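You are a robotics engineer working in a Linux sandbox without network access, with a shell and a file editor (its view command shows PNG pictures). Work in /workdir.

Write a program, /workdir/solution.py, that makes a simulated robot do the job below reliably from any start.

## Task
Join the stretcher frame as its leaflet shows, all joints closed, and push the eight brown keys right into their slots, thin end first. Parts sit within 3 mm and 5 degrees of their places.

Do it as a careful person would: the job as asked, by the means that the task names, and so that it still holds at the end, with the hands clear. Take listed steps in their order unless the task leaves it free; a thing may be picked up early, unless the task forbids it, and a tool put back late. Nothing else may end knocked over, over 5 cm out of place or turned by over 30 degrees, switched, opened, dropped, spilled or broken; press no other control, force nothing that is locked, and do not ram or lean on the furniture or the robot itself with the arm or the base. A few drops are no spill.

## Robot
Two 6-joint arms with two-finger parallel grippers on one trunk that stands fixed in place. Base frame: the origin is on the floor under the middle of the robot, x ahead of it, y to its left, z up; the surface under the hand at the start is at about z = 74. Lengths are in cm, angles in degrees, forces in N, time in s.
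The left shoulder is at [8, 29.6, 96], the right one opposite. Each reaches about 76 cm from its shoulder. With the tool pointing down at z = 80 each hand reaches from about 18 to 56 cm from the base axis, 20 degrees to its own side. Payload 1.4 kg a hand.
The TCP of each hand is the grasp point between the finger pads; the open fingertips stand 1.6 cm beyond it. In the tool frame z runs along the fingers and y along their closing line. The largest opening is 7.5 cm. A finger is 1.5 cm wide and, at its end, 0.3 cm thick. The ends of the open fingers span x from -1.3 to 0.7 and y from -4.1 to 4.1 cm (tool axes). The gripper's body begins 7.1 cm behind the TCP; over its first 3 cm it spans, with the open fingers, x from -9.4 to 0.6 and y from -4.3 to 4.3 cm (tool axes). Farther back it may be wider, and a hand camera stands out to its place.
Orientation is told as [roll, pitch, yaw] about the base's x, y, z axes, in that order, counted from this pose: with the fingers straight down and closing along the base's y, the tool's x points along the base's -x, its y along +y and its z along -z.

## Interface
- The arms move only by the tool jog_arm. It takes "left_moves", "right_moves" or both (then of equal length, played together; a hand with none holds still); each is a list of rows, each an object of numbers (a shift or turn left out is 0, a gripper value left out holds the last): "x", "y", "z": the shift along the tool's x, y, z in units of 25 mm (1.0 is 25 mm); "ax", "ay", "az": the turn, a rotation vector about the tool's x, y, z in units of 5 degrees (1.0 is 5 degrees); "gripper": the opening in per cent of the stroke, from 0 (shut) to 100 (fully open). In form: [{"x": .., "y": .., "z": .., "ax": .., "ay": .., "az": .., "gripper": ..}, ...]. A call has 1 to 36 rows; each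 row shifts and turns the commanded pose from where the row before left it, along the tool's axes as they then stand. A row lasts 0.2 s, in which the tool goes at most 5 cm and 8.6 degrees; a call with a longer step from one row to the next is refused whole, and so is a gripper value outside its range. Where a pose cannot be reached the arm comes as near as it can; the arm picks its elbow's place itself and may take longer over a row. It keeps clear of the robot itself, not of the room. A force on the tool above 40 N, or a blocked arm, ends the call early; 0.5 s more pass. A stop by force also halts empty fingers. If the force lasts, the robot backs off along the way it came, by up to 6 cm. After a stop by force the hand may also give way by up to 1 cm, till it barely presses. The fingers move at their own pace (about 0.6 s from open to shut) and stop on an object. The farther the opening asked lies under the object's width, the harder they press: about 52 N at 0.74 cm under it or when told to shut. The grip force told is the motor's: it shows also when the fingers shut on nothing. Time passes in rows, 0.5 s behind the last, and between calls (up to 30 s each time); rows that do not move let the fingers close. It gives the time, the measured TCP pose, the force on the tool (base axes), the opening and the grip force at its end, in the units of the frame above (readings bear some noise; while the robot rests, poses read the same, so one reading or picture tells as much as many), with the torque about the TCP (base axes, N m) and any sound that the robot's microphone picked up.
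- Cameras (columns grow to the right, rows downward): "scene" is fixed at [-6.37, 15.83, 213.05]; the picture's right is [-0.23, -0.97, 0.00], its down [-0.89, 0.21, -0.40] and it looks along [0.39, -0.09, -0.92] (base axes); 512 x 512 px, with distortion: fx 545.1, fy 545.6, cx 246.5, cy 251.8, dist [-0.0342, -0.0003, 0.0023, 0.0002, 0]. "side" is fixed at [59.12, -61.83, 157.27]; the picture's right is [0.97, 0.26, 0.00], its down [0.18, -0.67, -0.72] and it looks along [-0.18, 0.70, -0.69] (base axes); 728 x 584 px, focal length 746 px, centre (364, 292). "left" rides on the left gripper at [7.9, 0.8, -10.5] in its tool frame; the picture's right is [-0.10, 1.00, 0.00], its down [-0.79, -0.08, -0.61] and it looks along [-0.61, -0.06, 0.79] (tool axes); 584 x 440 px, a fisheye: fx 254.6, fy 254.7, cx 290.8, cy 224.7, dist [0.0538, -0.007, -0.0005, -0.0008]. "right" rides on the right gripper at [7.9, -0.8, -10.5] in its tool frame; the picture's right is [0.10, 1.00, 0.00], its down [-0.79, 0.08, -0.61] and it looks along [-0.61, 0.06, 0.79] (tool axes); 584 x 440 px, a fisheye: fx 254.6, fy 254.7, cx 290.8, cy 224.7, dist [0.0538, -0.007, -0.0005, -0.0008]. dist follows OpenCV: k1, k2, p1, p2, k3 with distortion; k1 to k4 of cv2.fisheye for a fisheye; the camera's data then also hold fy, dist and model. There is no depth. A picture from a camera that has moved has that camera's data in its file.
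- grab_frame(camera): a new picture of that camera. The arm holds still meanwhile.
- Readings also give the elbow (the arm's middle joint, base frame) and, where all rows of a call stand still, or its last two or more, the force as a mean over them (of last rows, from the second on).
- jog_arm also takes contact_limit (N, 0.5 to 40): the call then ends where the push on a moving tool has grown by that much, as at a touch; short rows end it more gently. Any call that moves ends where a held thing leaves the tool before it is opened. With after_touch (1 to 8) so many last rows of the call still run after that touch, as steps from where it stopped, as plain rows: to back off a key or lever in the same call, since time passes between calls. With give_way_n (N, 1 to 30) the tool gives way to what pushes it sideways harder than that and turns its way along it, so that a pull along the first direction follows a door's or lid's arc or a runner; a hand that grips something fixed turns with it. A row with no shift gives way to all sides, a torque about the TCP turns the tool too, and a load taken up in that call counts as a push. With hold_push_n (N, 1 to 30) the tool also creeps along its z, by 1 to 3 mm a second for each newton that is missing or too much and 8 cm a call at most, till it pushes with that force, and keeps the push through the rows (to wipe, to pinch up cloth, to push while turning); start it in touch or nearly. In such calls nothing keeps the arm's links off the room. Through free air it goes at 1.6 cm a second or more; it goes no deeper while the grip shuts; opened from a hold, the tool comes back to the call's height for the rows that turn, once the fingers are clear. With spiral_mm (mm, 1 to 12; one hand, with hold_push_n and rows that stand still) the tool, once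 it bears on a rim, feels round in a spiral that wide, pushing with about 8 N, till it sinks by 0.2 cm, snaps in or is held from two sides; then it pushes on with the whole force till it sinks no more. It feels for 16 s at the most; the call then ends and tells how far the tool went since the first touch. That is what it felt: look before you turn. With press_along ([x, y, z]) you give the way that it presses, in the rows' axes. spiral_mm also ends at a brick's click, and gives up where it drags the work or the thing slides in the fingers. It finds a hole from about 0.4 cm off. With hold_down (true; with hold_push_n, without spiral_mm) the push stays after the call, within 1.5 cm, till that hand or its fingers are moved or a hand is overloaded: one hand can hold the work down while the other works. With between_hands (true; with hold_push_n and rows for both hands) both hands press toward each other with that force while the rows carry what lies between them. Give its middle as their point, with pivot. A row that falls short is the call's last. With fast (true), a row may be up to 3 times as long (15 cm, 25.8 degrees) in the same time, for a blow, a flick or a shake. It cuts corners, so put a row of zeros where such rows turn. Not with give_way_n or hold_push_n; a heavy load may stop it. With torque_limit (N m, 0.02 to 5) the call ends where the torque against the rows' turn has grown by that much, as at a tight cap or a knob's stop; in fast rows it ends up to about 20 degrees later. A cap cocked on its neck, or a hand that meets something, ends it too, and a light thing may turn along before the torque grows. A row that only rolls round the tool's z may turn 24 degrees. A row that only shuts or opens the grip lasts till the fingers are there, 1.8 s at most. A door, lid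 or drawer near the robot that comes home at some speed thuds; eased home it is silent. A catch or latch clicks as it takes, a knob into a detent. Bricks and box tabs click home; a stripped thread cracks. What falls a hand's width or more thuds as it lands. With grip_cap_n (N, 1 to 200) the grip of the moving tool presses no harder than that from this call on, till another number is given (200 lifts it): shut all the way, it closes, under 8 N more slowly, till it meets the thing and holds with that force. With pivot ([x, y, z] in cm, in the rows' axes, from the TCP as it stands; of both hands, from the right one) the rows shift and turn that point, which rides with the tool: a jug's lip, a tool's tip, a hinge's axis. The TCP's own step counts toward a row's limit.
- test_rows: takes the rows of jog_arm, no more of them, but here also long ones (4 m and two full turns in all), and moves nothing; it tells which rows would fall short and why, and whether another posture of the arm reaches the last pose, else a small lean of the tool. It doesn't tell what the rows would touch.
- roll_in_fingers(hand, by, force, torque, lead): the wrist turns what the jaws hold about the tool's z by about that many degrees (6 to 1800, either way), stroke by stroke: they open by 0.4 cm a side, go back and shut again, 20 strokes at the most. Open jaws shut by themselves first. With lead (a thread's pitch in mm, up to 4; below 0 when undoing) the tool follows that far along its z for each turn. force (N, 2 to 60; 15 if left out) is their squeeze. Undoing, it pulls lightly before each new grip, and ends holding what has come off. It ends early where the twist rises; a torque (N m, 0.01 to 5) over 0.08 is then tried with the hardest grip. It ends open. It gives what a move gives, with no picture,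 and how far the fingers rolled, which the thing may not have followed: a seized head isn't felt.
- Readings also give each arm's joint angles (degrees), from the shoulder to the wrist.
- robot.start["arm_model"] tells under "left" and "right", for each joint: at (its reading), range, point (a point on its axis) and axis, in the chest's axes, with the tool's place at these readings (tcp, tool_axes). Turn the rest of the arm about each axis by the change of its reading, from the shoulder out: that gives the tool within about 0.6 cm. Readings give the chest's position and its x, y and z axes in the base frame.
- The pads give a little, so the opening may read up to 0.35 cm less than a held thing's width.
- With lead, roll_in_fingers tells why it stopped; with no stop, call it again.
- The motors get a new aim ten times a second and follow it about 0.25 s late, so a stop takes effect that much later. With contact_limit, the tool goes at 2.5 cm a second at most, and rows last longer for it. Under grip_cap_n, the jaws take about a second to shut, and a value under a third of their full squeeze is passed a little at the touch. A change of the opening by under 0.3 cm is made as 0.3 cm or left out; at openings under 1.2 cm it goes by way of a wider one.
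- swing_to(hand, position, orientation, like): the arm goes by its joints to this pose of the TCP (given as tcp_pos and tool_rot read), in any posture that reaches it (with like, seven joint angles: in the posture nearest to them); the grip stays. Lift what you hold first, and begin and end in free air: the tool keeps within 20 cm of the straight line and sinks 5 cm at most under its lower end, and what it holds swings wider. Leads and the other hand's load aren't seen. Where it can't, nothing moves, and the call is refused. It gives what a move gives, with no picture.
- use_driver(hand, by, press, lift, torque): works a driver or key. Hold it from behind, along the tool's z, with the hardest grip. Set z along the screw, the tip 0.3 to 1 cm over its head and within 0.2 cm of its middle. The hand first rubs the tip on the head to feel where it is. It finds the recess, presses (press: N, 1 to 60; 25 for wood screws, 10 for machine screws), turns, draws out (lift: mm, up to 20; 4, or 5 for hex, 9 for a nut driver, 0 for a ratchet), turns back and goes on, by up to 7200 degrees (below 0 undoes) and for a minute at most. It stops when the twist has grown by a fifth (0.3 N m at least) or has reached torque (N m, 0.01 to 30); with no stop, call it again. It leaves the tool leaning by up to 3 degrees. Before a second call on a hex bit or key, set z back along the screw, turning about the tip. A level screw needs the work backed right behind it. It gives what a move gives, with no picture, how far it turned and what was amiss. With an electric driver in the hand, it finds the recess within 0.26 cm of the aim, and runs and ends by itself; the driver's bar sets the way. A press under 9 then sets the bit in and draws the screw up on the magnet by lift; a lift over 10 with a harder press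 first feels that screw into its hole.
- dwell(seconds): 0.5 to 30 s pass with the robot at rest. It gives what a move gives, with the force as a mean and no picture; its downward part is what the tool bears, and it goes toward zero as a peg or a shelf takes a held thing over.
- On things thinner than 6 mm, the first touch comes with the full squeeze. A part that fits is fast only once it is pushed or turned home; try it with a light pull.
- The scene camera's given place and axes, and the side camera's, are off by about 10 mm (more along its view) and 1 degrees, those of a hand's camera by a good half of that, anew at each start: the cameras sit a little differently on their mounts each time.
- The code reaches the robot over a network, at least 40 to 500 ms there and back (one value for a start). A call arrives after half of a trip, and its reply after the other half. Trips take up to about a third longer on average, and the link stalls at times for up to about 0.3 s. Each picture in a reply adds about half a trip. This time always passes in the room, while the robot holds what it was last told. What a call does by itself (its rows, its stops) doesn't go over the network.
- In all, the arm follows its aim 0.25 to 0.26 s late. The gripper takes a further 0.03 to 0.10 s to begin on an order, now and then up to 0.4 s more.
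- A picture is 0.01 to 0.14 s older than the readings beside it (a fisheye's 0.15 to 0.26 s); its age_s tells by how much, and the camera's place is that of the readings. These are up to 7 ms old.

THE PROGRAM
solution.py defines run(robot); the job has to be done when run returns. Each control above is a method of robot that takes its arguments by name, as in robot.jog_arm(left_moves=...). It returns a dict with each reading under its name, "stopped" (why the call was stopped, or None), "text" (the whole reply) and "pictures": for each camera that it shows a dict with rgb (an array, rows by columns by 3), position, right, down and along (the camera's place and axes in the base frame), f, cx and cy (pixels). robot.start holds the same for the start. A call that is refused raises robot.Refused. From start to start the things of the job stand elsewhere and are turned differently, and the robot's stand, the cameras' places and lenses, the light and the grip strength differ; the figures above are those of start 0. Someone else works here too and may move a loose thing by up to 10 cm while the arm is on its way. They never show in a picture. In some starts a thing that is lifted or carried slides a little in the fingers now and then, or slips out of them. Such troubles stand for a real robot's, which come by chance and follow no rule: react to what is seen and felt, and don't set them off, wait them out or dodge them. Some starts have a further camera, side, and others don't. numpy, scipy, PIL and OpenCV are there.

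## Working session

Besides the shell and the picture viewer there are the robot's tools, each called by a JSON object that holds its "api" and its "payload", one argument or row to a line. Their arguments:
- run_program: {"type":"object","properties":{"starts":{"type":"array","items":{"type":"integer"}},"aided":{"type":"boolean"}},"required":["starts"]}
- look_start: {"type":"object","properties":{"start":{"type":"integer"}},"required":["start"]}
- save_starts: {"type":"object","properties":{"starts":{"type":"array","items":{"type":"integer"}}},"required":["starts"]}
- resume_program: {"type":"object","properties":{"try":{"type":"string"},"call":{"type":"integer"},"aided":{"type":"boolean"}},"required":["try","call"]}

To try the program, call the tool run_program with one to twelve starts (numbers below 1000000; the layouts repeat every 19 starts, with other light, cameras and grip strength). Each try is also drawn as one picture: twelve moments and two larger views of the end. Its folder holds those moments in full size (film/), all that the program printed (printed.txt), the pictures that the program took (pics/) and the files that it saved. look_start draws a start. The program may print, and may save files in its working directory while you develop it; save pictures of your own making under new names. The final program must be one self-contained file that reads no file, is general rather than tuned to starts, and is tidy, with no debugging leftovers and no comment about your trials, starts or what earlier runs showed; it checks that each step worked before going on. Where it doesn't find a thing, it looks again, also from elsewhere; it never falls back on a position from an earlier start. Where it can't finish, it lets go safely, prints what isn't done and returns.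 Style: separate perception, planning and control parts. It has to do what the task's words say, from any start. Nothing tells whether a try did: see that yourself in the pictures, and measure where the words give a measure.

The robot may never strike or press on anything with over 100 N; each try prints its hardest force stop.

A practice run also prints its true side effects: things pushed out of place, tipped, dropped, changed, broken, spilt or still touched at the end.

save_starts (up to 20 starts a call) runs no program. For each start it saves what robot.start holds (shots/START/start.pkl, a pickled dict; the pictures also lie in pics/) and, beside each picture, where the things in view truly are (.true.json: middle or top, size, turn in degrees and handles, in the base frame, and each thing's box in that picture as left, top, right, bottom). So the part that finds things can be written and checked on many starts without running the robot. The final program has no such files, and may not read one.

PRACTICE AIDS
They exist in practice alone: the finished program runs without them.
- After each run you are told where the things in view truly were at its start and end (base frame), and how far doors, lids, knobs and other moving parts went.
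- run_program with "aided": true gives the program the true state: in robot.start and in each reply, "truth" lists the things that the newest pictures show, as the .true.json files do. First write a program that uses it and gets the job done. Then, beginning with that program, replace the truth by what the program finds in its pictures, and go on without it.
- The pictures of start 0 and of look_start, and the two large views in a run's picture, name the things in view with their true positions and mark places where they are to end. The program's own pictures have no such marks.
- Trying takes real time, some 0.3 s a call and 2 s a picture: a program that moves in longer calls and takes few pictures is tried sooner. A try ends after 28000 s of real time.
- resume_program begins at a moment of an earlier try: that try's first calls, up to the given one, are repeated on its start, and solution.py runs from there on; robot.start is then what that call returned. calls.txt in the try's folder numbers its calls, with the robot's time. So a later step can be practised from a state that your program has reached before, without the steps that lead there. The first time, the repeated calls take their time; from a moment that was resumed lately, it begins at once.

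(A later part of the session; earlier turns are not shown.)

View /workdir/pics/a.png

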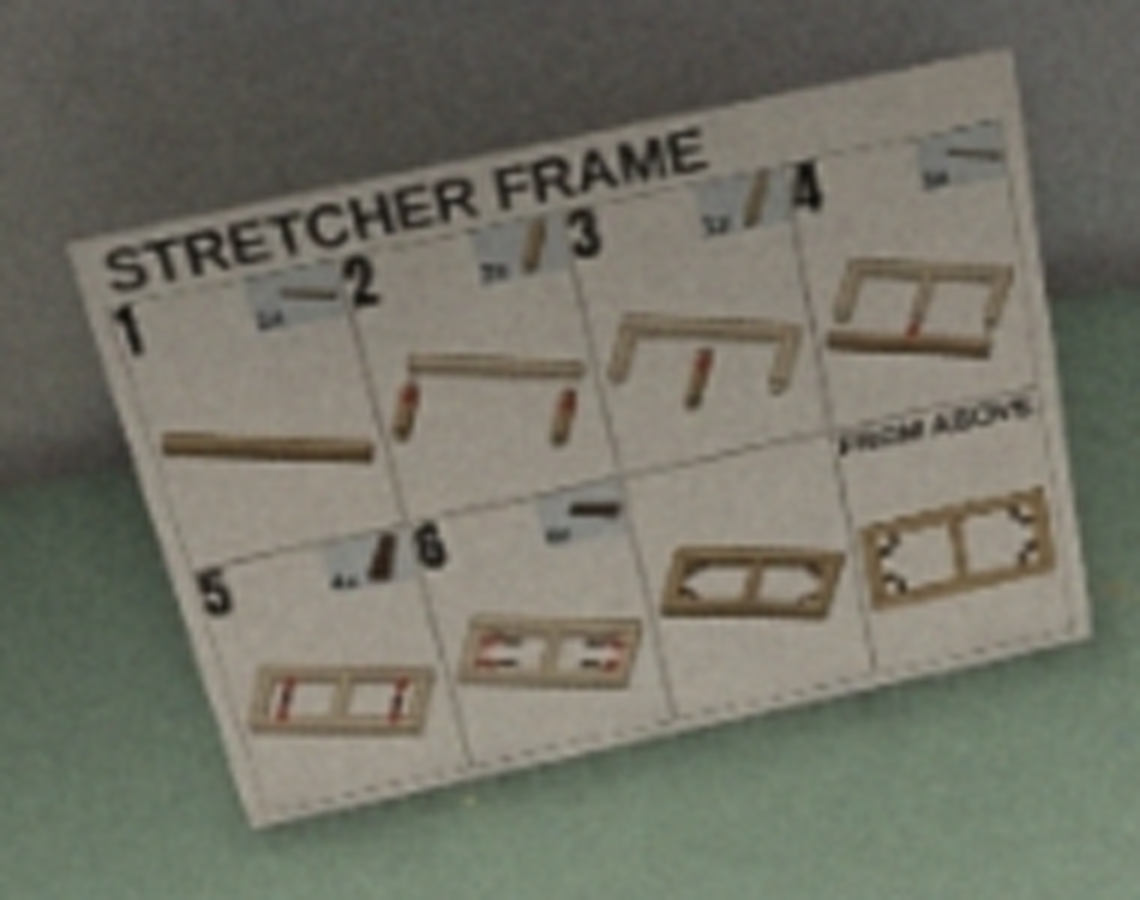

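View /workdir/pics/g0.png

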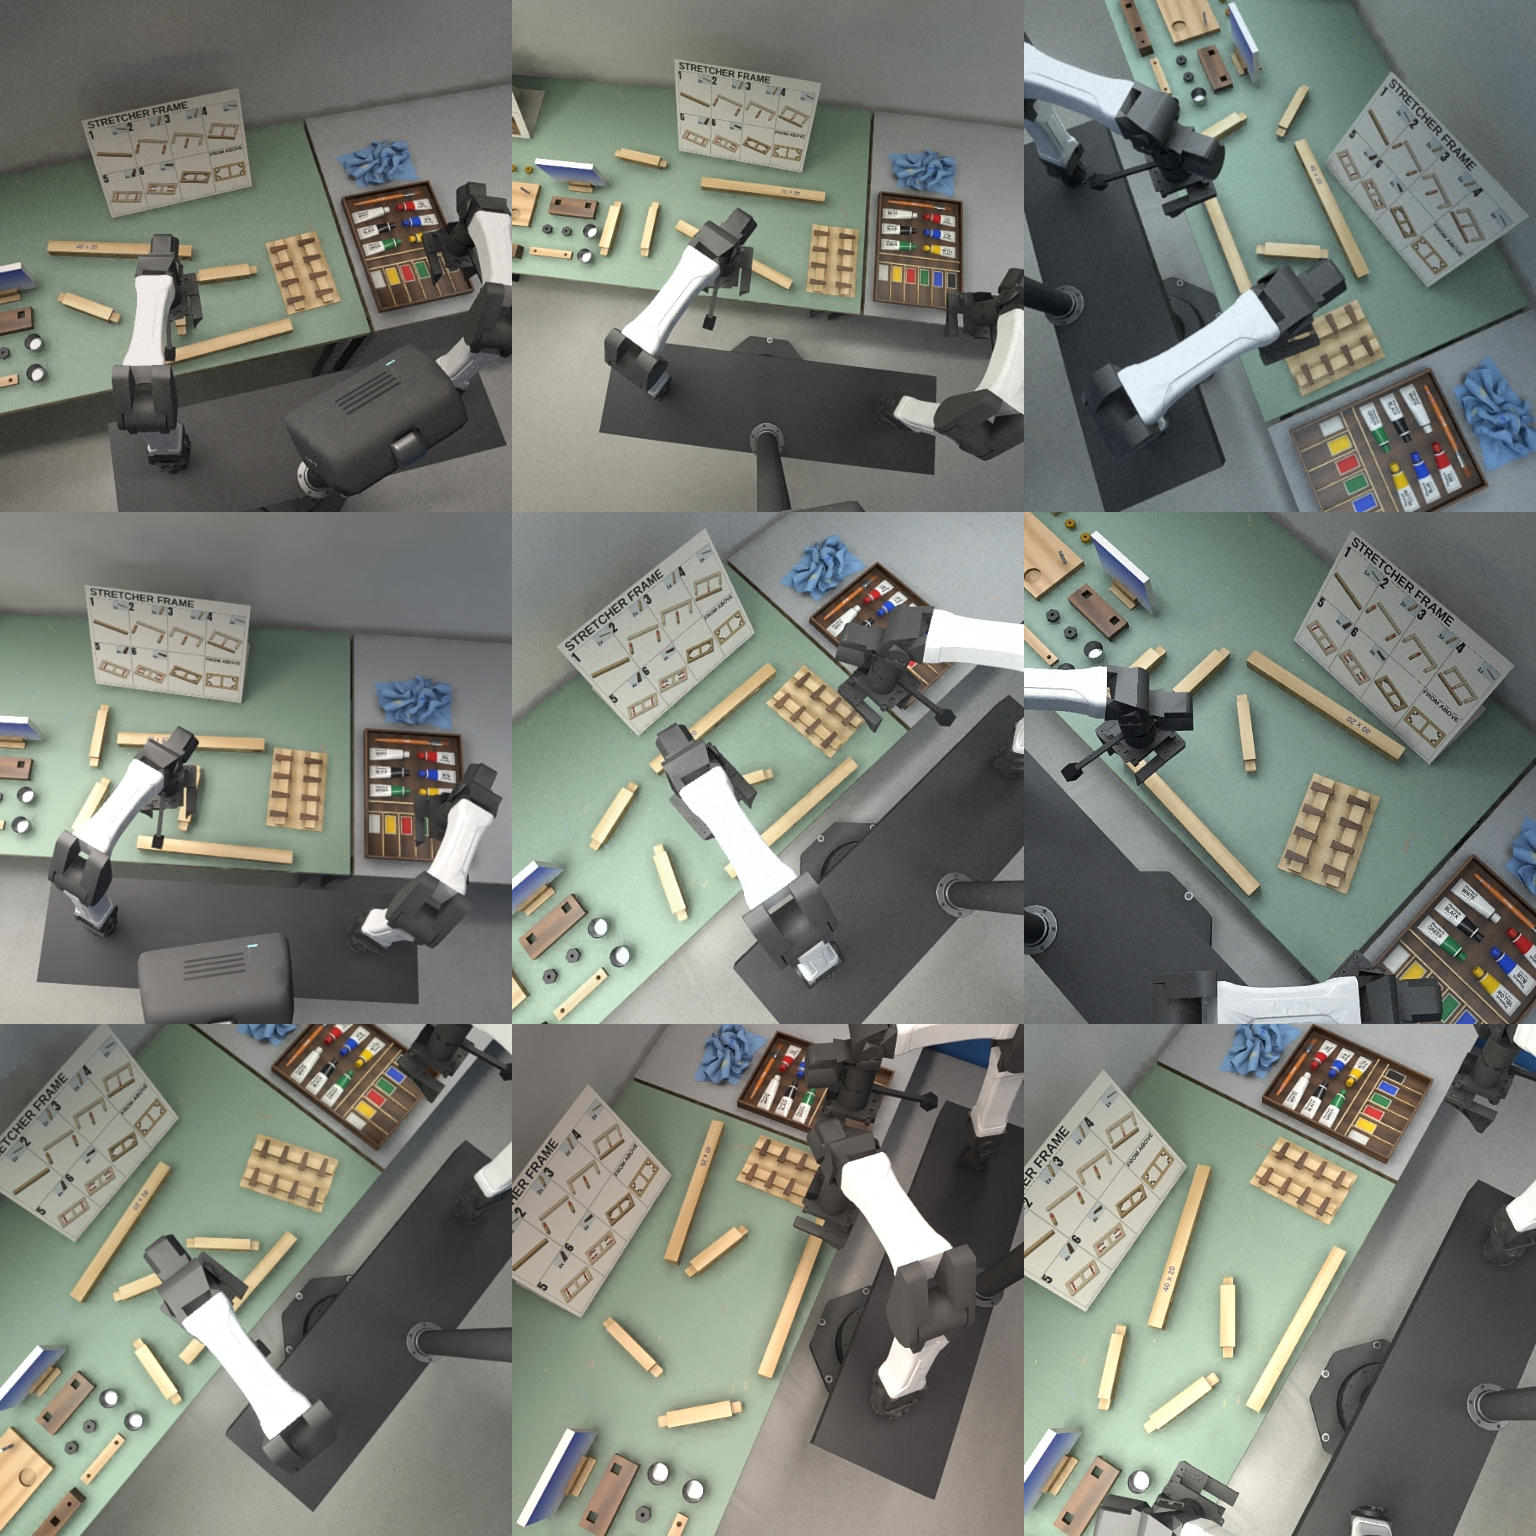

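View /workdir/pics/g1.png

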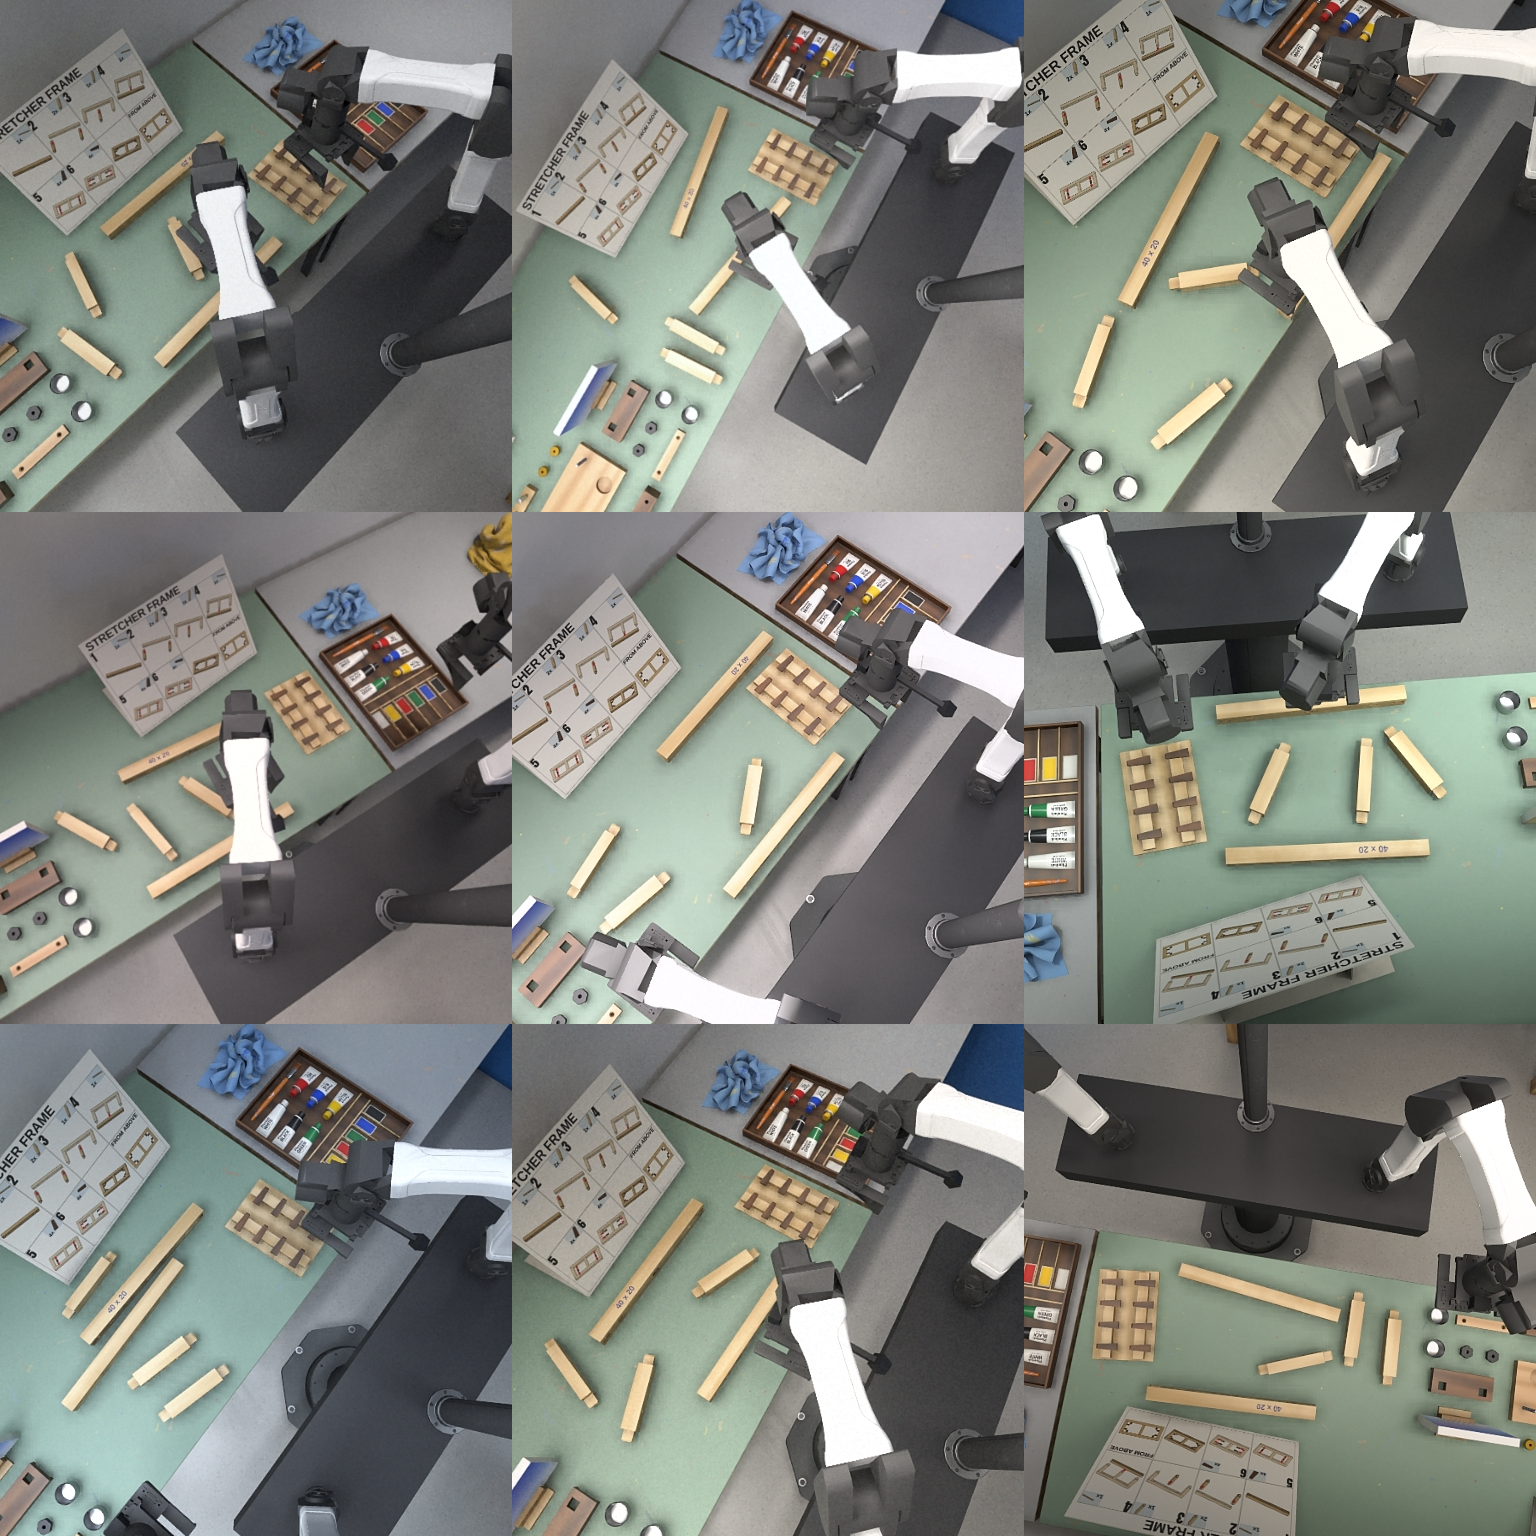

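```bash
cd /workdir; cat > lay.py <<'E'
import json,glob,pickle,sys
for s in range(19):
    d=pickle.load(open(f'shots/{s}/start.pkl','rb'))
    th={}
    for f in glob.glob(f'shots/{s}/pics/*.true.json'):
        for t in json.load(open(f))['things']:
            th[(t['name'],tuple(t['centre']))]=t
    print('==',s,'L',d['left_tcp_pos'],d['left_tool_rot'],'R',d['right_tcp_pos'],d['right_tool_rot'],'chest',d['chest position'],'scene',d['pictures']['scene']['position'],d['pictures']['scene']['f'], 'side' in d['pictures'] and d['pictures']['side']['position'])
    keys=[]
    for (n,c),t in sorted(th.items()):
        if n=='canvas key': keys.append((c,t['yaw']))
        elif 'bar' in n or 'brace' in n: print('   ',n,c,t['size'],t['yaw'])
    print('    keys',len(keys),keys[0],keys[-1], set(k[1] for k in keys))
    print('    other',[(n,c) for (n,c) in th if not('bar' in n or 'brace' in n or 'key' in n)])
E
python3 lay.py
```

```text
== 0 L [31.61, 23.88, 96.8] [0.3, -0.2, -0.2] R [29.48, -40.6, 96.67] [-0.4, 0.2, -0.3] chest [0.01, 0.0, 95.99] scene [ -6.37  15.83 213.05] 545.1 [ 59.12 -61.83 157.27]
    cross brace (45.0, 23.0, 75.7) [2.6, 18.0, 3.4] 84.0
    long stretcher bar (31.4, 15.6, 75.7) [40.0, 3.2, 3.4] 93.0
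    short stretcher bar (48.7, 46.9, 75.7) [3.2, 18.0, 3.4] -33.0
    short stretcher bar (50.4, 9.7, 75.7) [3.2, 18.0, 3.4] 176.0
    stamped stretcher bar (63.6, 36.6, 75.7) [40.0, 3.2, 3.4] -105.0
    keys 8 ((39.1, -7.5, 75.9), -177.0) ((55.0, -14.7, 75.9), -177.0) {-177.0}
    other [('paint box', (48.8, -42.0, 75.3)), ('green small tube', (49.4, -35.4, 75.4)), ('yellow small tube', (49.4, -48.6, 75.4))]
== 1 L [30.2, 14.21, 101.53] [-0.5, -0.1, -0.2] R [27.27, -44.55, 96.7] [-0.3, 0.3, -0.3] chest [0.0, 0.0, 96.01] scene [ 19.2    5.72 193.08] 382.4 [ 37.9   81.52 165.31]
    cross brace (50.2, 43.2, 75.7) [2.6, 18.0, 3.4] 89.0
    long stretcher bar (45.0, 16.0, 75.7) [40.0, 3.2, 3.4] 68.0
    short stretcher bar (49.1, 55.6, 75.7) [3.2, 18.0, 3.4] 87.0
    short stretcher bar (73.8, 50.9, 75.7) [3.2, 18.0, 3.4] -7.0
    stamped stretcher bar (67.3, 9.3, 75.7) [40.0, 3.2, 3.4] 89.0
    keys 8 ((39.6, -18.9, 75.9), 180.0) ((55.2, -10.9, 75.9), 180.0) {180.0}
    other [('paint box', (53.8, -42.0, 75.3)), ('yellow small tube', (54.4, -48.5, 75.4)), ('green small tube', (54.4, -35.4, 75.4))]
== 2 L [25.97, 8.36, 101.52] [-0.3, 0.1, -0.2] R [32.11, -23.03, 100.74] [0.3, -0.2, 0.3] chest [0.0, 0.01, 96.01] scene [ 32.31 -32.82 179.17] 429.9 [ 50.13  56.44 166.65]
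    cross brace (64.7, 32.3, 75.7) [2.6, 18.0, 3.4] 132.0
    long stretcher bar (34.0, 1.1, 75.7) [40.0, 3.2, 3.4] 90.0
    short stretcher bar (43.1, 34.0, 75.7) [3.2, 18.0, 3.4] 103.0
    short stretcher bar (48.1, -5.4, 75.7) [3.2, 18.0, 3.4] 64.0
    stamped stretcher bar (61.9, 2.1, 75.7) [40.0, 3.2, 3.4] -91.0
    keys 8 ((39.5, -25.9, 75.9), -178.0) ((55.3, -33.4, 75.9), -178.0) {-178.0}
    other [('green small tube', (49.4, -50.4, 75.4)), ('black small tube', (54.6, -50.4, 75.4))]
== 3 L [29.98, 15.05, 96.71] [0.1, -0.4, -0.3] R [27.01, -44.64, 96.56] [-0.5, 0.0, -0.3] chest [-0.0, -0.01, 96.01] scene [  4.24  -1.79 218.44] 557.9 [ 53.6  -77.55 147.38]
    cross brace (55.2, 39.6, 75.7) [2.6, 18.0, 3.4] -93.0
    long stretcher bar (25.6, 5.6, 75.7) [40.0, 3.2, 3.4] 88.0
    short stretcher bar (34.6, 39.1, 75.7) [3.2, 18.0, 3.4] -111.0
    short stretcher bar (39.2, 13.3, 75.7) [3.2, 18.0, 3.4] 83.0
    stamped stretcher bar (54.6, 14.2, 75.7) [40.0, 3.2, 3.4] -89.0
    keys 8 ((35.7, -18.6, 75.9), 177.0) ((51.7, -11.5, 75.9), 177.0) {177.0}
    other [('paint box', (43.8, -47.0, 75.3)), ('green small tube', (44.4, -40.4, 75.4)), ('yellow small tube', (44.4, -53.6, 75.4))]
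== 4 L [36.69, 23.78, 96.87] [-0.5, -0.3, -0.3] R [30.97, -12.45, 96.88] [0.6, -0.1, 0.2] chest [0.01, 0.01, 96.01] scene [ 23.82  27.67 179.14] 436.5 [ -7.92 -78.45 215.86]
    cross brace (45.5, 16.6, 75.7) [2.6, 18.0, 3.4] -25.0
    long stretcher bar (30.7, 12.2, 75.7) [40.0, 3.2, 3.4] 89.0
    short stretcher bar (38.9, 43.3, 75.7) [3.2, 18.0, 3.4] -110.0
    short stretcher bar (59.9, 43.5, 75.7) [3.2, 18.0, 3.4] 18.0
    stamped stretcher bar (62.2, 9.4, 75.7) [40.0, 3.2, 3.4] -90.0
    keys 8 ((38.3, -7.8, 75.9), -175.0) ((54.5, -14.6, 75.9), -175.0) {-175.0}
    other [('green small tube', (49.4, -35.4, 75.4)), ('black small tube', (54.6, -35.4, 75.4))]
== 5 L [26.64, 6.18, 96.88] [-0.5, -0.2, -0.3] R [23.33, -48.96, 96.74] [-0.5, 0.1, -0.4] chest [0.0, 0.01, 96.0] scene [ 17.12 -39.64 213.1 ] 679.2 [ 86.22 -78.27 140.02]
    cross brace (52.6, 3.3, 75.7) [2.6, 18.0, 3.4] 142.0
    long stretcher bar (30.4, -2.4, 75.7) [40.0, 3.2, 3.4] 88.0
    short stretcher bar (44.7, 30.9, 75.7) [3.2, 18.0, 3.4] 92.0
    short stretcher bar (54.7, 20.3, 75.7) [3.2, 18.0, 3.4] 92.0
    stamped stretcher bar (69.1, -4.3, 75.7) [40.0, 3.2, 3.4] 99.0
    keys 8 ((40.7, -23.6, 75.9), -156.0) ((58.2, -24.6, 75.9), -156.0) {-156.0}
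    other [('green small tube', (49.4, -55.4, 75.4)), ('paint box', (48.8, -62.0, 75.3)), ('yellow small tube', (49.4, -68.6, 75.4))]
== 6 L [31.68, 23.51, 101.74] [-0.3, -0.1, -0.2] R [28.42, -43.01, 96.69] [-0.4, 0.4, -0.2] chest [-0.01, 0.01, 95.99] scene [ 25.28  23.07 184.72] 454.4 [ 62.95 -60.85 162.34]
    cross brace (45.4, 10.9, 75.7) [2.6, 18.0, 3.4] -52.0
    long stretcher bar (33.9, 18.3, 75.7) [40.0, 3.2, 3.4] 89.0
    short stretcher bar (37.5, 44.5, 75.7) [3.2, 18.0, 3.4] 76.0
    short stretcher bar (53.2, 30.2, 75.7) [3.2, 18.0, 3.4] -28.0
    stamped stretcher bar (66.9, 24.5, 75.7) [40.0, 3.2, 3.4] 98.0
    keys 8 ((35.9, -13.0, 75.9), -159.0) ((53.3, -15.0, 75.9), -159.0) {-159.0}
    other [('green small tube', (49.4, -40.4, 75.4)), ('paint box', (48.8, -47.0, 75.3)), ('yellow small tube', (49.4, -53.6, 75.4))]
== 7 L [26.76, 5.36, 96.86] [-0.5, 0.1, -0.3] R [29.94, -14.84, 100.18] [0.4, -0.1, 0.2] chest [-0.01, 0.0, 96.0] scene [ 27.23  44.57 178.44] 469.5 [ 31.83  95.12 137.78]
    cross brace (59.8, 40.8, 75.7) [2.6, 18.0, 3.4] -109.0
    long stretcher bar (31.4, 14.6, 75.7) [40.0, 3.2, 3.4] 93.0
    short stretcher bar (39.6, 47.5, 75.7) [3.2, 18.0, 3.4] 125.0
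    short stretcher bar (52.6, 12.4, 75.7) [3.2, 18.0, 3.4] -25.0
    stamped stretcher bar (64.6, -0.4, 75.7) [40.0, 3.2, 3.4] 100.0
    keys 8 ((38.2, -18.6, 75.9), 180.0) ((53.8, -10.7, 75.9), 180.0) {180.0}
    other [('green small tube', (49.4, -35.4, 75.4)), ('black small tube', (54.6, -35.4, 75.4))]
== 8 L [29.28, 41.07, 96.61] [0.5, 0.1, 0.2] R [21.86, -50.95, 96.84] [-0.5, 0.1, -0.3] chest [-0.01, -0.01, 96.0] scene [ 29.77  24.02 183.33] 490.7 [ 46.91 -87.3  143.31]
    cross brace (65.0, 30.5, 75.7) [2.6, 18.0, 3.4] 22.0
    long stretcher bar (35.0, 3.0, 75.7) [40.0, 3.2, 3.4] 91.0
    short stretcher bar (48.1, 29.3, 75.7) [3.2, 18.0, 3.4] 157.0
    short stretcher bar (49.3, 8.8, 75.7) [3.2, 18.0, 3.4] 31.0
    stamped stretcher bar (67.5, -0.3, 75.7) [40.0, 3.2, 3.4] -73.0
    keys 8 ((43.7, -33.1, 75.9), -180.0) ((59.3, -25.1, 75.9), 180.0) {180.0, -180.0}
    other [('dipper cup', (39.0, 46.5, 75.7)), ('dipper cup', (47.0, 46.5, 75.7)), ('head rail', (39.0, 58.5, 74.6))]
== 9 L [30.67, 13.22, 98.96] [-0.3, -0.1, -0.2] R [30.38, -13.8, 99.15] [0.5, 0.0, 0.2] chest [0.01, 0.01, 96.0] scene [  9.7   31.15 179.14] 439.7 [-10.35 -75.89 226.74]
    cross brace (57.3, 39.1, 75.7) [2.6, 18.0, 3.4] 76.0
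    long stretcher bar (31.5, 17.7, 75.7) [40.0, 3.2, 3.4] 93.0
    short stretcher bar (43.2, 47.9, 75.7) [3.2, 18.0, 3.4] 102.0
    short stretcher bar (47.3, 15.2, 75.7) [3.2, 18.0, 3.4] 73.0
    stamped stretcher bar (64.3, 7.3, 75.7) [40.0, 3.2, 3.4] 91.0
    keys 8 ((33.5, -15.4, 75.9), -174.0) ((49.9, -21.7, 75.9), -174.0) {-174.0}
    other [('green small tube', (49.4, -40.4, 75.4)), ('black small tube', (54.6, -40.4, 75.4))]
== 10 L [30.76, 12.88, 96.83] [-0.4, -0.1, -0.3] R [28.71, -16.93, 101.55] [0.2, 0.2, 0.3] chest [-0.0, -0.01, 96.01] scene [ 28.55  23.4  183.6 ] 400.7 [  2.57 -92.19 216.71]
    cross brace (72.9, 43.8, 75.7) [2.6, 18.0, 3.4] 77.0
    long stretcher bar (42.9, 13.4, 75.7) [40.0, 3.2, 3.4] 79.0
    short stretcher bar (40.1, 45.8, 75.7) [3.2, 18.0, 3.4] 94.0
    short stretcher bar (43.2, 38.5, 75.7) [3.2, 18.0, 3.4] -89.0
    stamped stretcher bar (65.2, -2.2, 75.7) [40.0, 3.2, 3.4] -80.0
    keys 8 ((34.7, -20.1, 75.9), 179.0) ((50.4, -12.3, 75.9), 179.0) {179.0}
    other [('green small tube', (49.4, -40.4, 75.4)), ('black small tube', (54.6, -40.4, 75.4))]
== 11 L [30.68, 13.18, 96.76] [-0.3, 0.0, -0.3] R [34.71, -18.86, 96.77] [0.3, -0.1, 0.3] chest [-0.0, -0.02, 96.0] scene [ 18.41  41.65 207.69] 672.1 [ 29.42  86.19 134.95]
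    cross brace (58.5, 41.9, 75.7) [2.6, 18.0, 3.4] 19.0
    long stretcher bar (34.3, -6.2, 75.7) [40.0, 3.2, 3.4] 92.0
    short stretcher bar (37.1, 39.2, 75.7) [3.2, 18.0, 3.4] 165.0
    short stretcher bar (49.3, 15.5, 75.7) [3.2, 18.0, 3.4] 134.0
    stamped stretcher bar (64.0, 10.1, 75.7) [40.0, 3.2, 3.4] -79.0
    keys 8 ((43.7, -23.1, 75.9), -180.0) ((59.3, -15.1, 75.9), 180.0) {180.0, -180.0}
    other [('green small tube', (54.4, -40.4, 75.4)), ('black small tube', (59.6, -40.4, 75.4))]
== 12 L [29.86, 14.92, 99.41] [-0.4, 0.0, -0.2] R [28.1, -43.73, 96.81] [-0.4, 0.0, -0.4] chest [0.02, 0.02, 96.0] scene [ 13.17  28.7  182.64] 429.6 [-36.36  66.26 233.44]
    cross brace (40.7, 37.6, 75.7) [2.6, 18.0, 3.4] 101.0
    long stretcher bar (27.6, 24.7, 75.7) [40.0, 3.2, 3.4] 90.0
    short stretcher bar (40.8, 21.0, 75.7) [3.2, 18.0, 3.4] -65.0
    short stretcher bar (49.5, 51.7, 75.7) [3.2, 18.0, 3.4] 121.0
    stamped stretcher bar (55.9, 17.9, 75.7) [40.0, 3.2, 3.4] -94.0
    keys 8 ((40.6, -18.8, 75.9), 180.0) ((56.2, -10.9, 75.9), 180.0) {180.0}
    other [('paint box', (43.8, -42.0, 75.3)), ('yellow small tube', (44.4, -48.6, 75.4)), ('green small tube', (44.4, -35.4, 75.4))]
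== 13 L [30.24, 38.75, 96.73] [0.4, 0.2, 0.4] R [29.81, -25.87, 99.88] [0.3, -0.1, 0.2] chest [0.01, 0.0, 95.99] scene [ 20.3   29.56 211.62] 634.8 [-17.66  77.14 225.3 ]
    cross brace (63.2, 32.3, 75.7) [2.6, 18.0, 3.4] 8.0
    long stretcher bar (35.2, -0.3, 75.7) [40.0, 3.2, 3.4] 90.0
    short stretcher bar (45.3, -0.6, 75.7) [3.2, 18.0, 3.4] 30.0
    short stretcher bar (50.1, 33.5, 75.7) [3.2, 18.0, 3.4] -10.0
    stamped stretcher bar (67.3, -15.2, 75.7) [40.0, 3.2, 3.4] 90.0
    keys 8 ((43.9, -31.0, 75.9), 176.0) ((60.0, -24.1, 75.9), 176.0) {176.0}
    other [('dipper cup', (39.0, 46.5, 75.7)), ('dipper cup', (47.0, 46.5, 75.7)), ('head rail', (39.0, 58.5, 74.6))]
== 14 L [32.08, 9.44, 96.78] [-0.4, -0.1, -0.2] R [34.88, -18.77, 96.71] [-0.1, -0.4, 0.3] chest [0.01, -0.02, 95.99] scene [ 83.3   -1.33 210.92] 679.2 [  39.38 -103.75  156.97]
    cross brace (48.4, 19.1, 75.7) [2.6, 18.0, 3.4] -100.0
    long stretcher bar (31.0, 9.9, 75.7) [40.0, 3.2, 3.4] 92.0
    short stretcher bar (45.4, 30.0, 75.7) [3.2, 18.0, 3.4] 121.0
    short stretcher bar (47.4, -0.1, 75.7) [3.2, 18.0, 3.4] 63.0
    stamped stretcher bar (62.6, 10.1, 75.7) [40.0, 3.2, 3.4] -92.0
    keys 8 ((39.8, -18.7, 75.9), -174.0) ((56.2, -24.9, 75.9), -174.0) {-174.0}
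    other [('green small tube', (49.4, -45.4, 75.4)), ('black small tube', (54.6, -45.4, 75.4))]
== 15 L [25.26, 47.11, 101.09] [0.5, 0.1, 0.3] R [30.57, -13.47, 96.74] [0.3, -0.1, 0.3] chest [0.01, 0.0, 96.01] scene [ 30.99  20.26 182.36] 470.0 [ 20.82 -79.61 172.99]
    cross brace (72.9, 24.8, 75.7) [2.6, 18.0, 3.4] -177.0
    long stretcher bar (59.1, 28.1, 75.7) [40.0, 3.2, 3.4] 92.0
    short stretcher bar (38.5, 28.9, 75.7) [3.2, 18.0, 3.4] -15.0
    short stretcher bar (48.5, 27.9, 75.7) [3.2, 18.0, 3.4] 166.0
    stamped stretcher bar (64.7, 14.9, 75.7) [40.0, 3.2, 3.4] -91.0
    keys 8 ((38.5, -9.6, 75.9), -177.0) ((54.5, -16.8, 75.9), -177.0) {-177.0}
    other [('dipper cup', (39.0, 61.5, 75.7)), ('dipper cup', (47.0, 61.5, 75.7))]
== 16 L [27.24, -1.5, 96.77] [-0.5, 0.0, -0.3] R [30.41, -34.89, 96.74] [-0.3, 0.1, 0.2] chest [-0.02, -0.0, 96.01] scene [ 28.78  20.38 176.28] 464.1 [ 24.57  68.29 136.91]
    cross brace (71.7, 24.3, 75.7) [2.6, 18.0, 3.4] -109.0
    long stretcher bar (43.0, -5.2, 75.7) [40.0, 3.2, 3.4] -93.0
    short stretcher bar (54.5, -11.9, 75.7) [3.2, 18.0, 3.4] -24.0
    short stretcher bar (56.1, 21.3, 75.7) [3.2, 18.0, 3.4] -161.0
    stamped stretcher bar (70.5, -4.1, 75.7) [40.0, 3.2, 3.4] -92.0
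    keys 8 ((43.2, -38.9, 75.9), 178.0) ((59.0, -31.4, 75.9), 178.0) {178.0}
    other [('green small tube', (54.4, -55.4, 75.4)), ('black small tube', (59.6, -55.4, 75.4))]
== 17 L [27.04, 44.55, 99.83] [0.4, -0.1, 0.5] R [24.87, -47.5, 96.6] [-0.5, 0.2, -0.2] chest [-0.02, -0.02, 96.0] scene [ 43.51  11.12 185.12] 443.3 [ -4.63 111.17 209.62]
    cross brace (50.8, 18.9, 75.7) [2.6, 18.0, 3.4] -159.0
    long stretcher bar (35.7, 7.6, 75.7) [40.0, 3.2, 3.4] 83.0
    short stretcher bar (40.5, 31.5, 75.7) [3.2, 18.0, 3.4] -90.0
    short stretcher bar (43.4, 41.1, 75.7) [3.2, 18.0, 3.4] 92.0
    stamped stretcher bar (62.4, 5.4, 75.7) [40.0, 3.2, 3.4] -87.0
    keys 8 ((38.0, -20.4, 75.9), -173.0) ((54.5, -26.4, 75.9), -173.0) {-173.0}
    other [('dipper cup', (34.0, 51.5, 75.7)), ('dipper cup', (42.0, 51.5, 75.7)), ('head rail', (34.0, 63.5, 74.6))]
== 18 L [26.84, 4.95, 96.76] [-0.4, 0.1, -0.2] R [33.37, -26.84, 98.74] [-0.2, -0.2, 0.1] chest [-0.02, 0.01, 96.0] scene [ 36.38  21.27 176.61] 420.7 [ 51.93  92.82 171.02]
    cross brace (52.3, -0.8, 75.7) [2.6, 18.0, 3.4] -39.0
    long stretcher bar (35.0, -2.9, 75.7) [40.0, 3.2, 3.4] 90.0
    short stretcher bar (49.5, 15.1, 75.7) [3.2, 18.0, 3.4] -83.0
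    short stretcher bar (56.2, 28.8, 75.7) [3.2, 18.0, 3.4] 161.0
    stamped stretcher bar (63.5, -4.3, 75.7) [40.0, 3.2, 3.4] -92.0
    keys 8 ((41.0, -37.8, 75.9), 178.0) ((56.9, -30.3, 75.9), 178.0) {178.0}
    other [('green small tube', (54.4, -55.4, 75.4)), ('dipper cup', (39.0, 41.5, 75.7))]
```

{"api": "look_start", "payload": {
  "start": 14
}}

```text
clock: 0.0
left_tcp_pos: [32.08, 9.44, 96.78]
left_tool_rot: [-0.4, -0.1, -0.2]
left_ft_force: [0.4, 0.3, 0.5]
left_ft_torque: [-0.01, 0.0, -0.01]
left_grip_width: 7.5
left_grip_force: 0.1
left_joint angles: [33.9, 20.9, 0.0, 82.6, 76.2, 89.7, 33.7]
left_elbow: [15.5, 23.61, 120.71]
right_tcp_pos: [34.88, -18.77, 96.71]
right_tool_rot: [-0.1, -0.4, 0.3]
right_ft_force: [0.4, -0.3, -0.7]
right_ft_torque: [-0.02, -0.03, -0.01]
right_grip_width: 7.5
right_grip_force: 0.1
right_joint angles: [18.8, 17.1, 0.0, 87.7, 74.8, 90.2, 18.5]
right_elbow: [15.19, -26.89, 121.2]
chest position: [0.01, -0.02, 95.99]
chest axes: [[1.0, 0.0, 0.0], [0.0, 1.0, 0.0], [0.0, 0.0, 1.0]]
pictures: runs/002_start14/pics/000_scene.png, runs/002_start14/pics/000_right.png, runs/002_start14/pics/000_left.png, runs/002_start14/pics/000_side.png
```

View /workdir/runs/002_start14/pics/000_side.png

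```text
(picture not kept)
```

View /workdir/shots/14/pics/000_left.png

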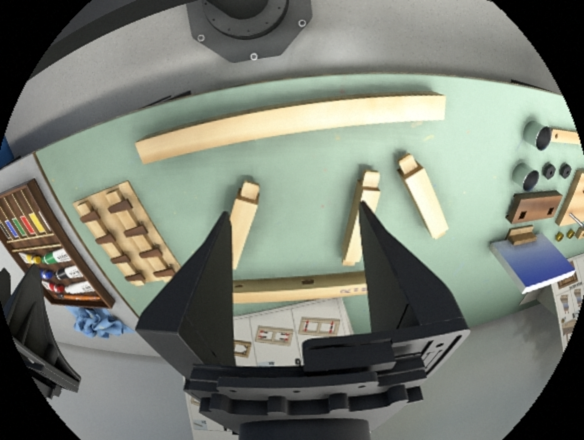

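View /workdir/shots/14/pics/000_right.png

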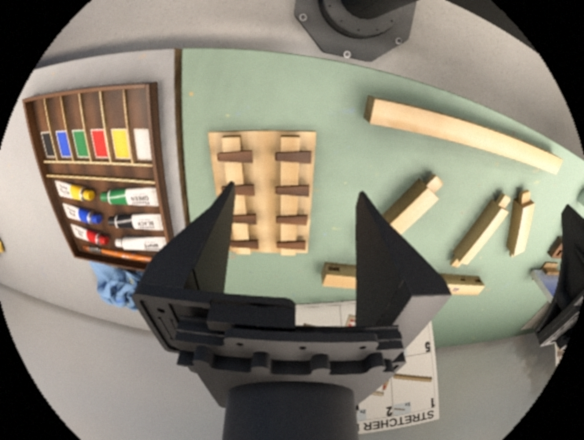

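```bash
mkdir -p /workdir/dev; cd /workdir; cat > dev/base.py <<'E'
import numpy as np, cv2, pickle, os, time, json
from scipy.spatial.transform import Rotation as Rot
R0=np.diag([-1.,1.,-1.])
def rpy2R(r): return Rot.from_euler('xyz',r,degrees=True).as_matrix()@R0
def R2rpy(R): return Rot.from_matrix(R@R0.T).as_euler('xyz',degrees=True)
def rv(v): return Rot.from_rotvec(v,degrees=True).as_matrix()
def logR(R): return Rot.from_matrix(R).as_rotvec(degrees=True)
class Bot:
    def __init__(s,robot):
        s.r=robot; s.last=robot.start; s.log=[]
        s.cmd={h:s.pose(h) for h in('left','right')}
    def pose(s,h): return np.array(s.last[h+'_tcp_pos'],float), rpy2R(s.last[h+'_tool_rot'])
    def rows(s,h,p,R,step=3.0,astep=7.0,n=None,grip=None):
        p0,Ra=s.cmd[h]; w=logR(Ra.T@R)
        if n is None: n=int(max(1,np.ceil(np.linalg.norm(p-p0)/step),np.ceil(np.linalg.norm(w)/astep)))
        out=[];Rc=Ra
        for i in range(n):
            d=Rc.T@(p-p0)/n/2.5; a=w/n/5
            row=dict(x=d[0],y=d[1],z=d[2],ax=a[0],ay=a[1],az=a[2])
            if grip is not None: row['gripper']=grip
            out.append({k:float(v) for k,v in row.items()}); Rc=Rc@rv(w/n)
        return out
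    def go(s,h,p,rpy,step=3.0,astep=7.0,grip=None,n=None,**kw):
        p=np.array(p,float); R=rpy2R(rpy) if np.ndim(rpy)==1 else rpy
        rows=s.rows(h,p,R,step,astep,n,grip)
        for i in range(0,len(rows),36):
            s.last=s.r.jog_arm(**{h+'_moves':rows[i:i+36]},**kw)
            if s.last['stopped']: print('STOP',s.last['stopped']);break
        s.cmd[h]=(p,R)
        q,Q=s.pose(h)
        print(h,'cmd',p.round(2),R2rpy(R).round(1),'err',(q-p).round(2),logR(Q@R.T).round(1),'F',s.last[h+'_ft_force'],'t',s.last['clock'],'pics',list(s.last.get('pictures',{})))
        return s.last
    def pic(s,cam,name=None):
        r=s.r.grab_frame(camera=cam)
        s.log.append(r)
        return r
    def save(s,n='log.pkl'): pickle.dump(s.log,open(n,'wb'))
E
cat > dev/ex1.py <<'E'
def run(robot):
    print(os.getcwd(), os.listdir('.'), os.path.exists('/workdir/dev'))
    print([a for a in dir(robot) if not a.startswith('_')])
    b=Bot(robot)
    print(json.dumps(robot.start.get('truth'))[:3000])
    r=b.go('left',[45,12,97],[0,0,0]); print(r['text']); print(r.keys())
    r=b.go('left',[45,12,97],[0,0,0],n=3)
    r=b.go('left',[45,12,97],[0,0,0],n=3)
    r=b.pic('left'); print(r['text']); print(r.keys())
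    b.go('left',[60,18,95],[0,0,0]); b.pic('left')
    b.go('left',[60,5,95],[0,0,0]); b.pic('left')
    b.go('left',[48,10,82],[0,0,0]); b.pic('left')
    b.go('left',[52,25,82],[0,0,0]); b.pic('left')
    b.go('left',[52,-3,82],[0,0,0]); b.pic('left')
    b.go('left',[47,10,82],[0,0,-90]); b.pic('left')
    b.go('left',[47,10,82],[0,0,70]); b.pic('left')
    b.go('right',[45,-22,84],[0,0,0]); b.pic('right')
    b.go('right',[47,-16,81],[0,0,-80]); b.pic('right')
    b.pic('scene');b.pic('side')
    b.save()
E
cat dev/base.py dev/ex1.py > solution.py
```

```text
(no output)
```

{"api": "run_program", "payload": {
  "starts": [14],
  "aided": true
}}

```text
start 14: the program ran to its end; ended at 30 s after 24 calls; force stops 0; side effects: none; picture: runs/003_start14/film.png
truly, at the start (base frame, cm): stamped stretcher bar middle [62.6, 10.1, 75.7], turned -92.0 degrees; long stretcher bar middle [31.0, 9.9, 75.7], turned 92.0 degrees; short stretcher bar middle [47.4, -0.1, 75.7], turned 63.0 degrees; short stretcher bar middle [45.4, 30.0, 75.7], turned 121.0 degrees; cross brace middle [48.4, 19.1, 75.7], turned -100.0 degrees; canvas key middle [39.8, -18.7, 75.9], turned -174.0 degrees; canvas key middle [40.7, -26.7, 75.9], turned -174.0 degrees; canvas key middle [45.0, -18.2, 75.9], turned -174.0 degrees; canvas key middle [45.9, -26.1, 75.9], turned -174.0 degrees; canvas key middle [50.2, -17.6, 75.9], turned -174.0 degrees; canvas key middle [51.1, -25.5, 75.9], turned -174.0 degrees; canvas key middle [55.3, -17.0, 75.9], turned -174.0 degrees; canvas key middle [56.2, -24.9, 75.9], turned -174.0 degrees; key rest middle [48.1, -22.3, 74.8], turned -84.0 degrees; green small tube middle [49.4, -45.4, 75.4], turned -90.0 degrees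; black small tube middle [54.6, -45.4, 75.4], turned -90.0 degrees
truly, at the end (base frame, cm): stamped stretcher bar middle [62.6, 10.1, 75.7], turned -92.0 degrees; long stretcher bar middle [31.0, 9.9, 75.7], turned 92.0 degrees; short stretcher bar middle [47.4, -0.1, 75.7], turned 63.0 degrees; short stretcher bar middle [45.4, 30.0, 75.7], turned 121.0 degrees; cross brace middle [48.4, 19.1, 75.7], turned -100.0 degrees; canvas key middle [39.8, -18.7, 75.9], turned -174.0 degrees; canvas key middle [40.7, -26.7, 75.9], turned -174.0 degrees; canvas key middle [45.0, -18.2, 75.9], turned -174.0 degrees; canvas key middle [45.9, -26.1, 75.9], turned -174.0 degrees; canvas key middle [50.2, -17.6, 75.9], turned -174.0 degrees; canvas key middle [51.1, -25.5, 75.9], turned -174.0 degrees; canvas key middle [55.3, -17.0, 75.9], turned -174.0 degrees; canvas key middle [56.2, -24.9, 75.9], turned -174.0 degrees; key rest middle [48.1, -22.3, 74.8], turned -84.0 degrees; green small tube middle [49.4, -45.4, 75.4], turned -90.0 degrees; black small tube middle [54.6, -45.4, 75.4], turned -90.0 degrees
_force: 0.0
left_joint angles: [24.4, 42.6, 0.0, 49.1, 86.8, 89.9, 24.4]
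left_elbow: [24.1, 21.79, 115.4]
left hand out of reach, approached as far as the arm can: row 5 (row 5: joint 4 at its end (1 is at the shoulder); short by 2.8 cm and 1.0 degrees)
right_tcp_pos: [34.89, -18.77, 96.71]
right_tool_rot: [-0.1, -0.4, 0.3]
right_ft_force: [0.0, -0.1, 0.8]
right_ft_torque: [0.0, 0.0, 0.02]
right_grip_width: 7.5
right_grip_force: 0.0
right_joint angles: [18.8, 17.1, 0.0, 87.7, 74.8, 90.2, 18.5]
right_elbow: [15.19, -26.89, 121.2]
left joints allow a turn about the tool's z of: [20.0, -90.0]
chest position: [0.01, -0.02, 95.99]
chest axes: [[1.0, 0.0, 0.0], [0.0, 1.0, 0.0], [0.0, 0.0, 1.0]]
dict_keys(['stopped', 'text', 'clock', 'left_tcp_pos', 'left_tool_rot', 'left_ft_force', 'left_ft_torque', 'left_grip_width', 'left_grip_force', 'left_joint angles', 'left_elbow', 'left hand out of reach, approached as far as the arm can', 'right_tcp_pos', 'right_tool_rot', 'right_ft_force', 'right_ft_torque', 'right_grip_width', 'right_grip_force', 'right_joint angles', 'right_elbow', "left joints allow a turn about the tool's z of", 'chest position', 'chest axes', 'truth', 'pictures'])
left cmd [45. 12. 97.] [0. 0. 0.] err [-2.37 -0.67 -0.48] [-0.6 -1.1 -0. ] F [1.0, -0.8, -0.3] t 3.0 pics []
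left cmd [45. 12. 97.] [0. 0. 0.] err [-2.37 -0.67 -0.48] [-0.6 -1.1 -0. ] F [1.7, -0.7, 0.4] t 4.3 pics []
taken
dict_keys(['stopped', 'text', 'taken', 'truth', 'pictures'])
left cmd [60. 18. 95.] [0. 0. 0.] err [-16.52  -6.35   1.51] [-1.1 -1.9  0.2] F [-3.5, 1.6, -0.3] t 5.5 pics []
left cmd [60.  5. 95.] [0. 0. 0.] err [-16.61   5.75   1.42] [-1.1 -2.2 -0. ] F [-3.3, 1.4, -0.9] t 6.7 pics []
left cmd [48. 10. 82.] [0. 0. 0.] err [-16.85   5.82   1.08] [-0.5 -0.8 -0.1] F [2.1, 0.0, -1.5] t 9.0 pics []
left cmd [52. 25. 82.] [0. 0. 0.] err [-16.82   5.81   1.08] [-0.3 -1.3  0.2] F [-0.7, 0.5, -0.4] t 11.2 pics []
left cmd [52. -3. 82.] [0. 0. 0.] err [-16.86   5.69   1.25] [-0.9 -1.1 -0.2] F [-2.3, 2.2, -0.1] t 14.2 pics []
left cmd [47. 10. 82.] [  0.   0. -90.] err [-16.9    5.86   1.  ] [-0.3 -0.6  0.1] F [1.8, -1.4, -0.5] t 17.8 pics []
left cmd [47. 10. 82.] [ 0.  0. 70.] err [-16.92   5.82   0.99] [-0.7 -0.9 -0.1] F [1.6, -0.8, -0.3] t 23.4 pics []
right cmd [ 45. -22.  84.] [0. 0. 0.] err [-0.14  0.05  0.11] [-0.3  0.1 -0.1] F [-1.7, -0.9, 0.0] t 25.5 pics []
right cmd [ 47. -16.  81.] [  0.   0. -80.] err [-0.11 -0.05 -0.04] [0.1 0.2 0.2] F [1.9, 0.0, 0.0] t 28.9 pics []
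```

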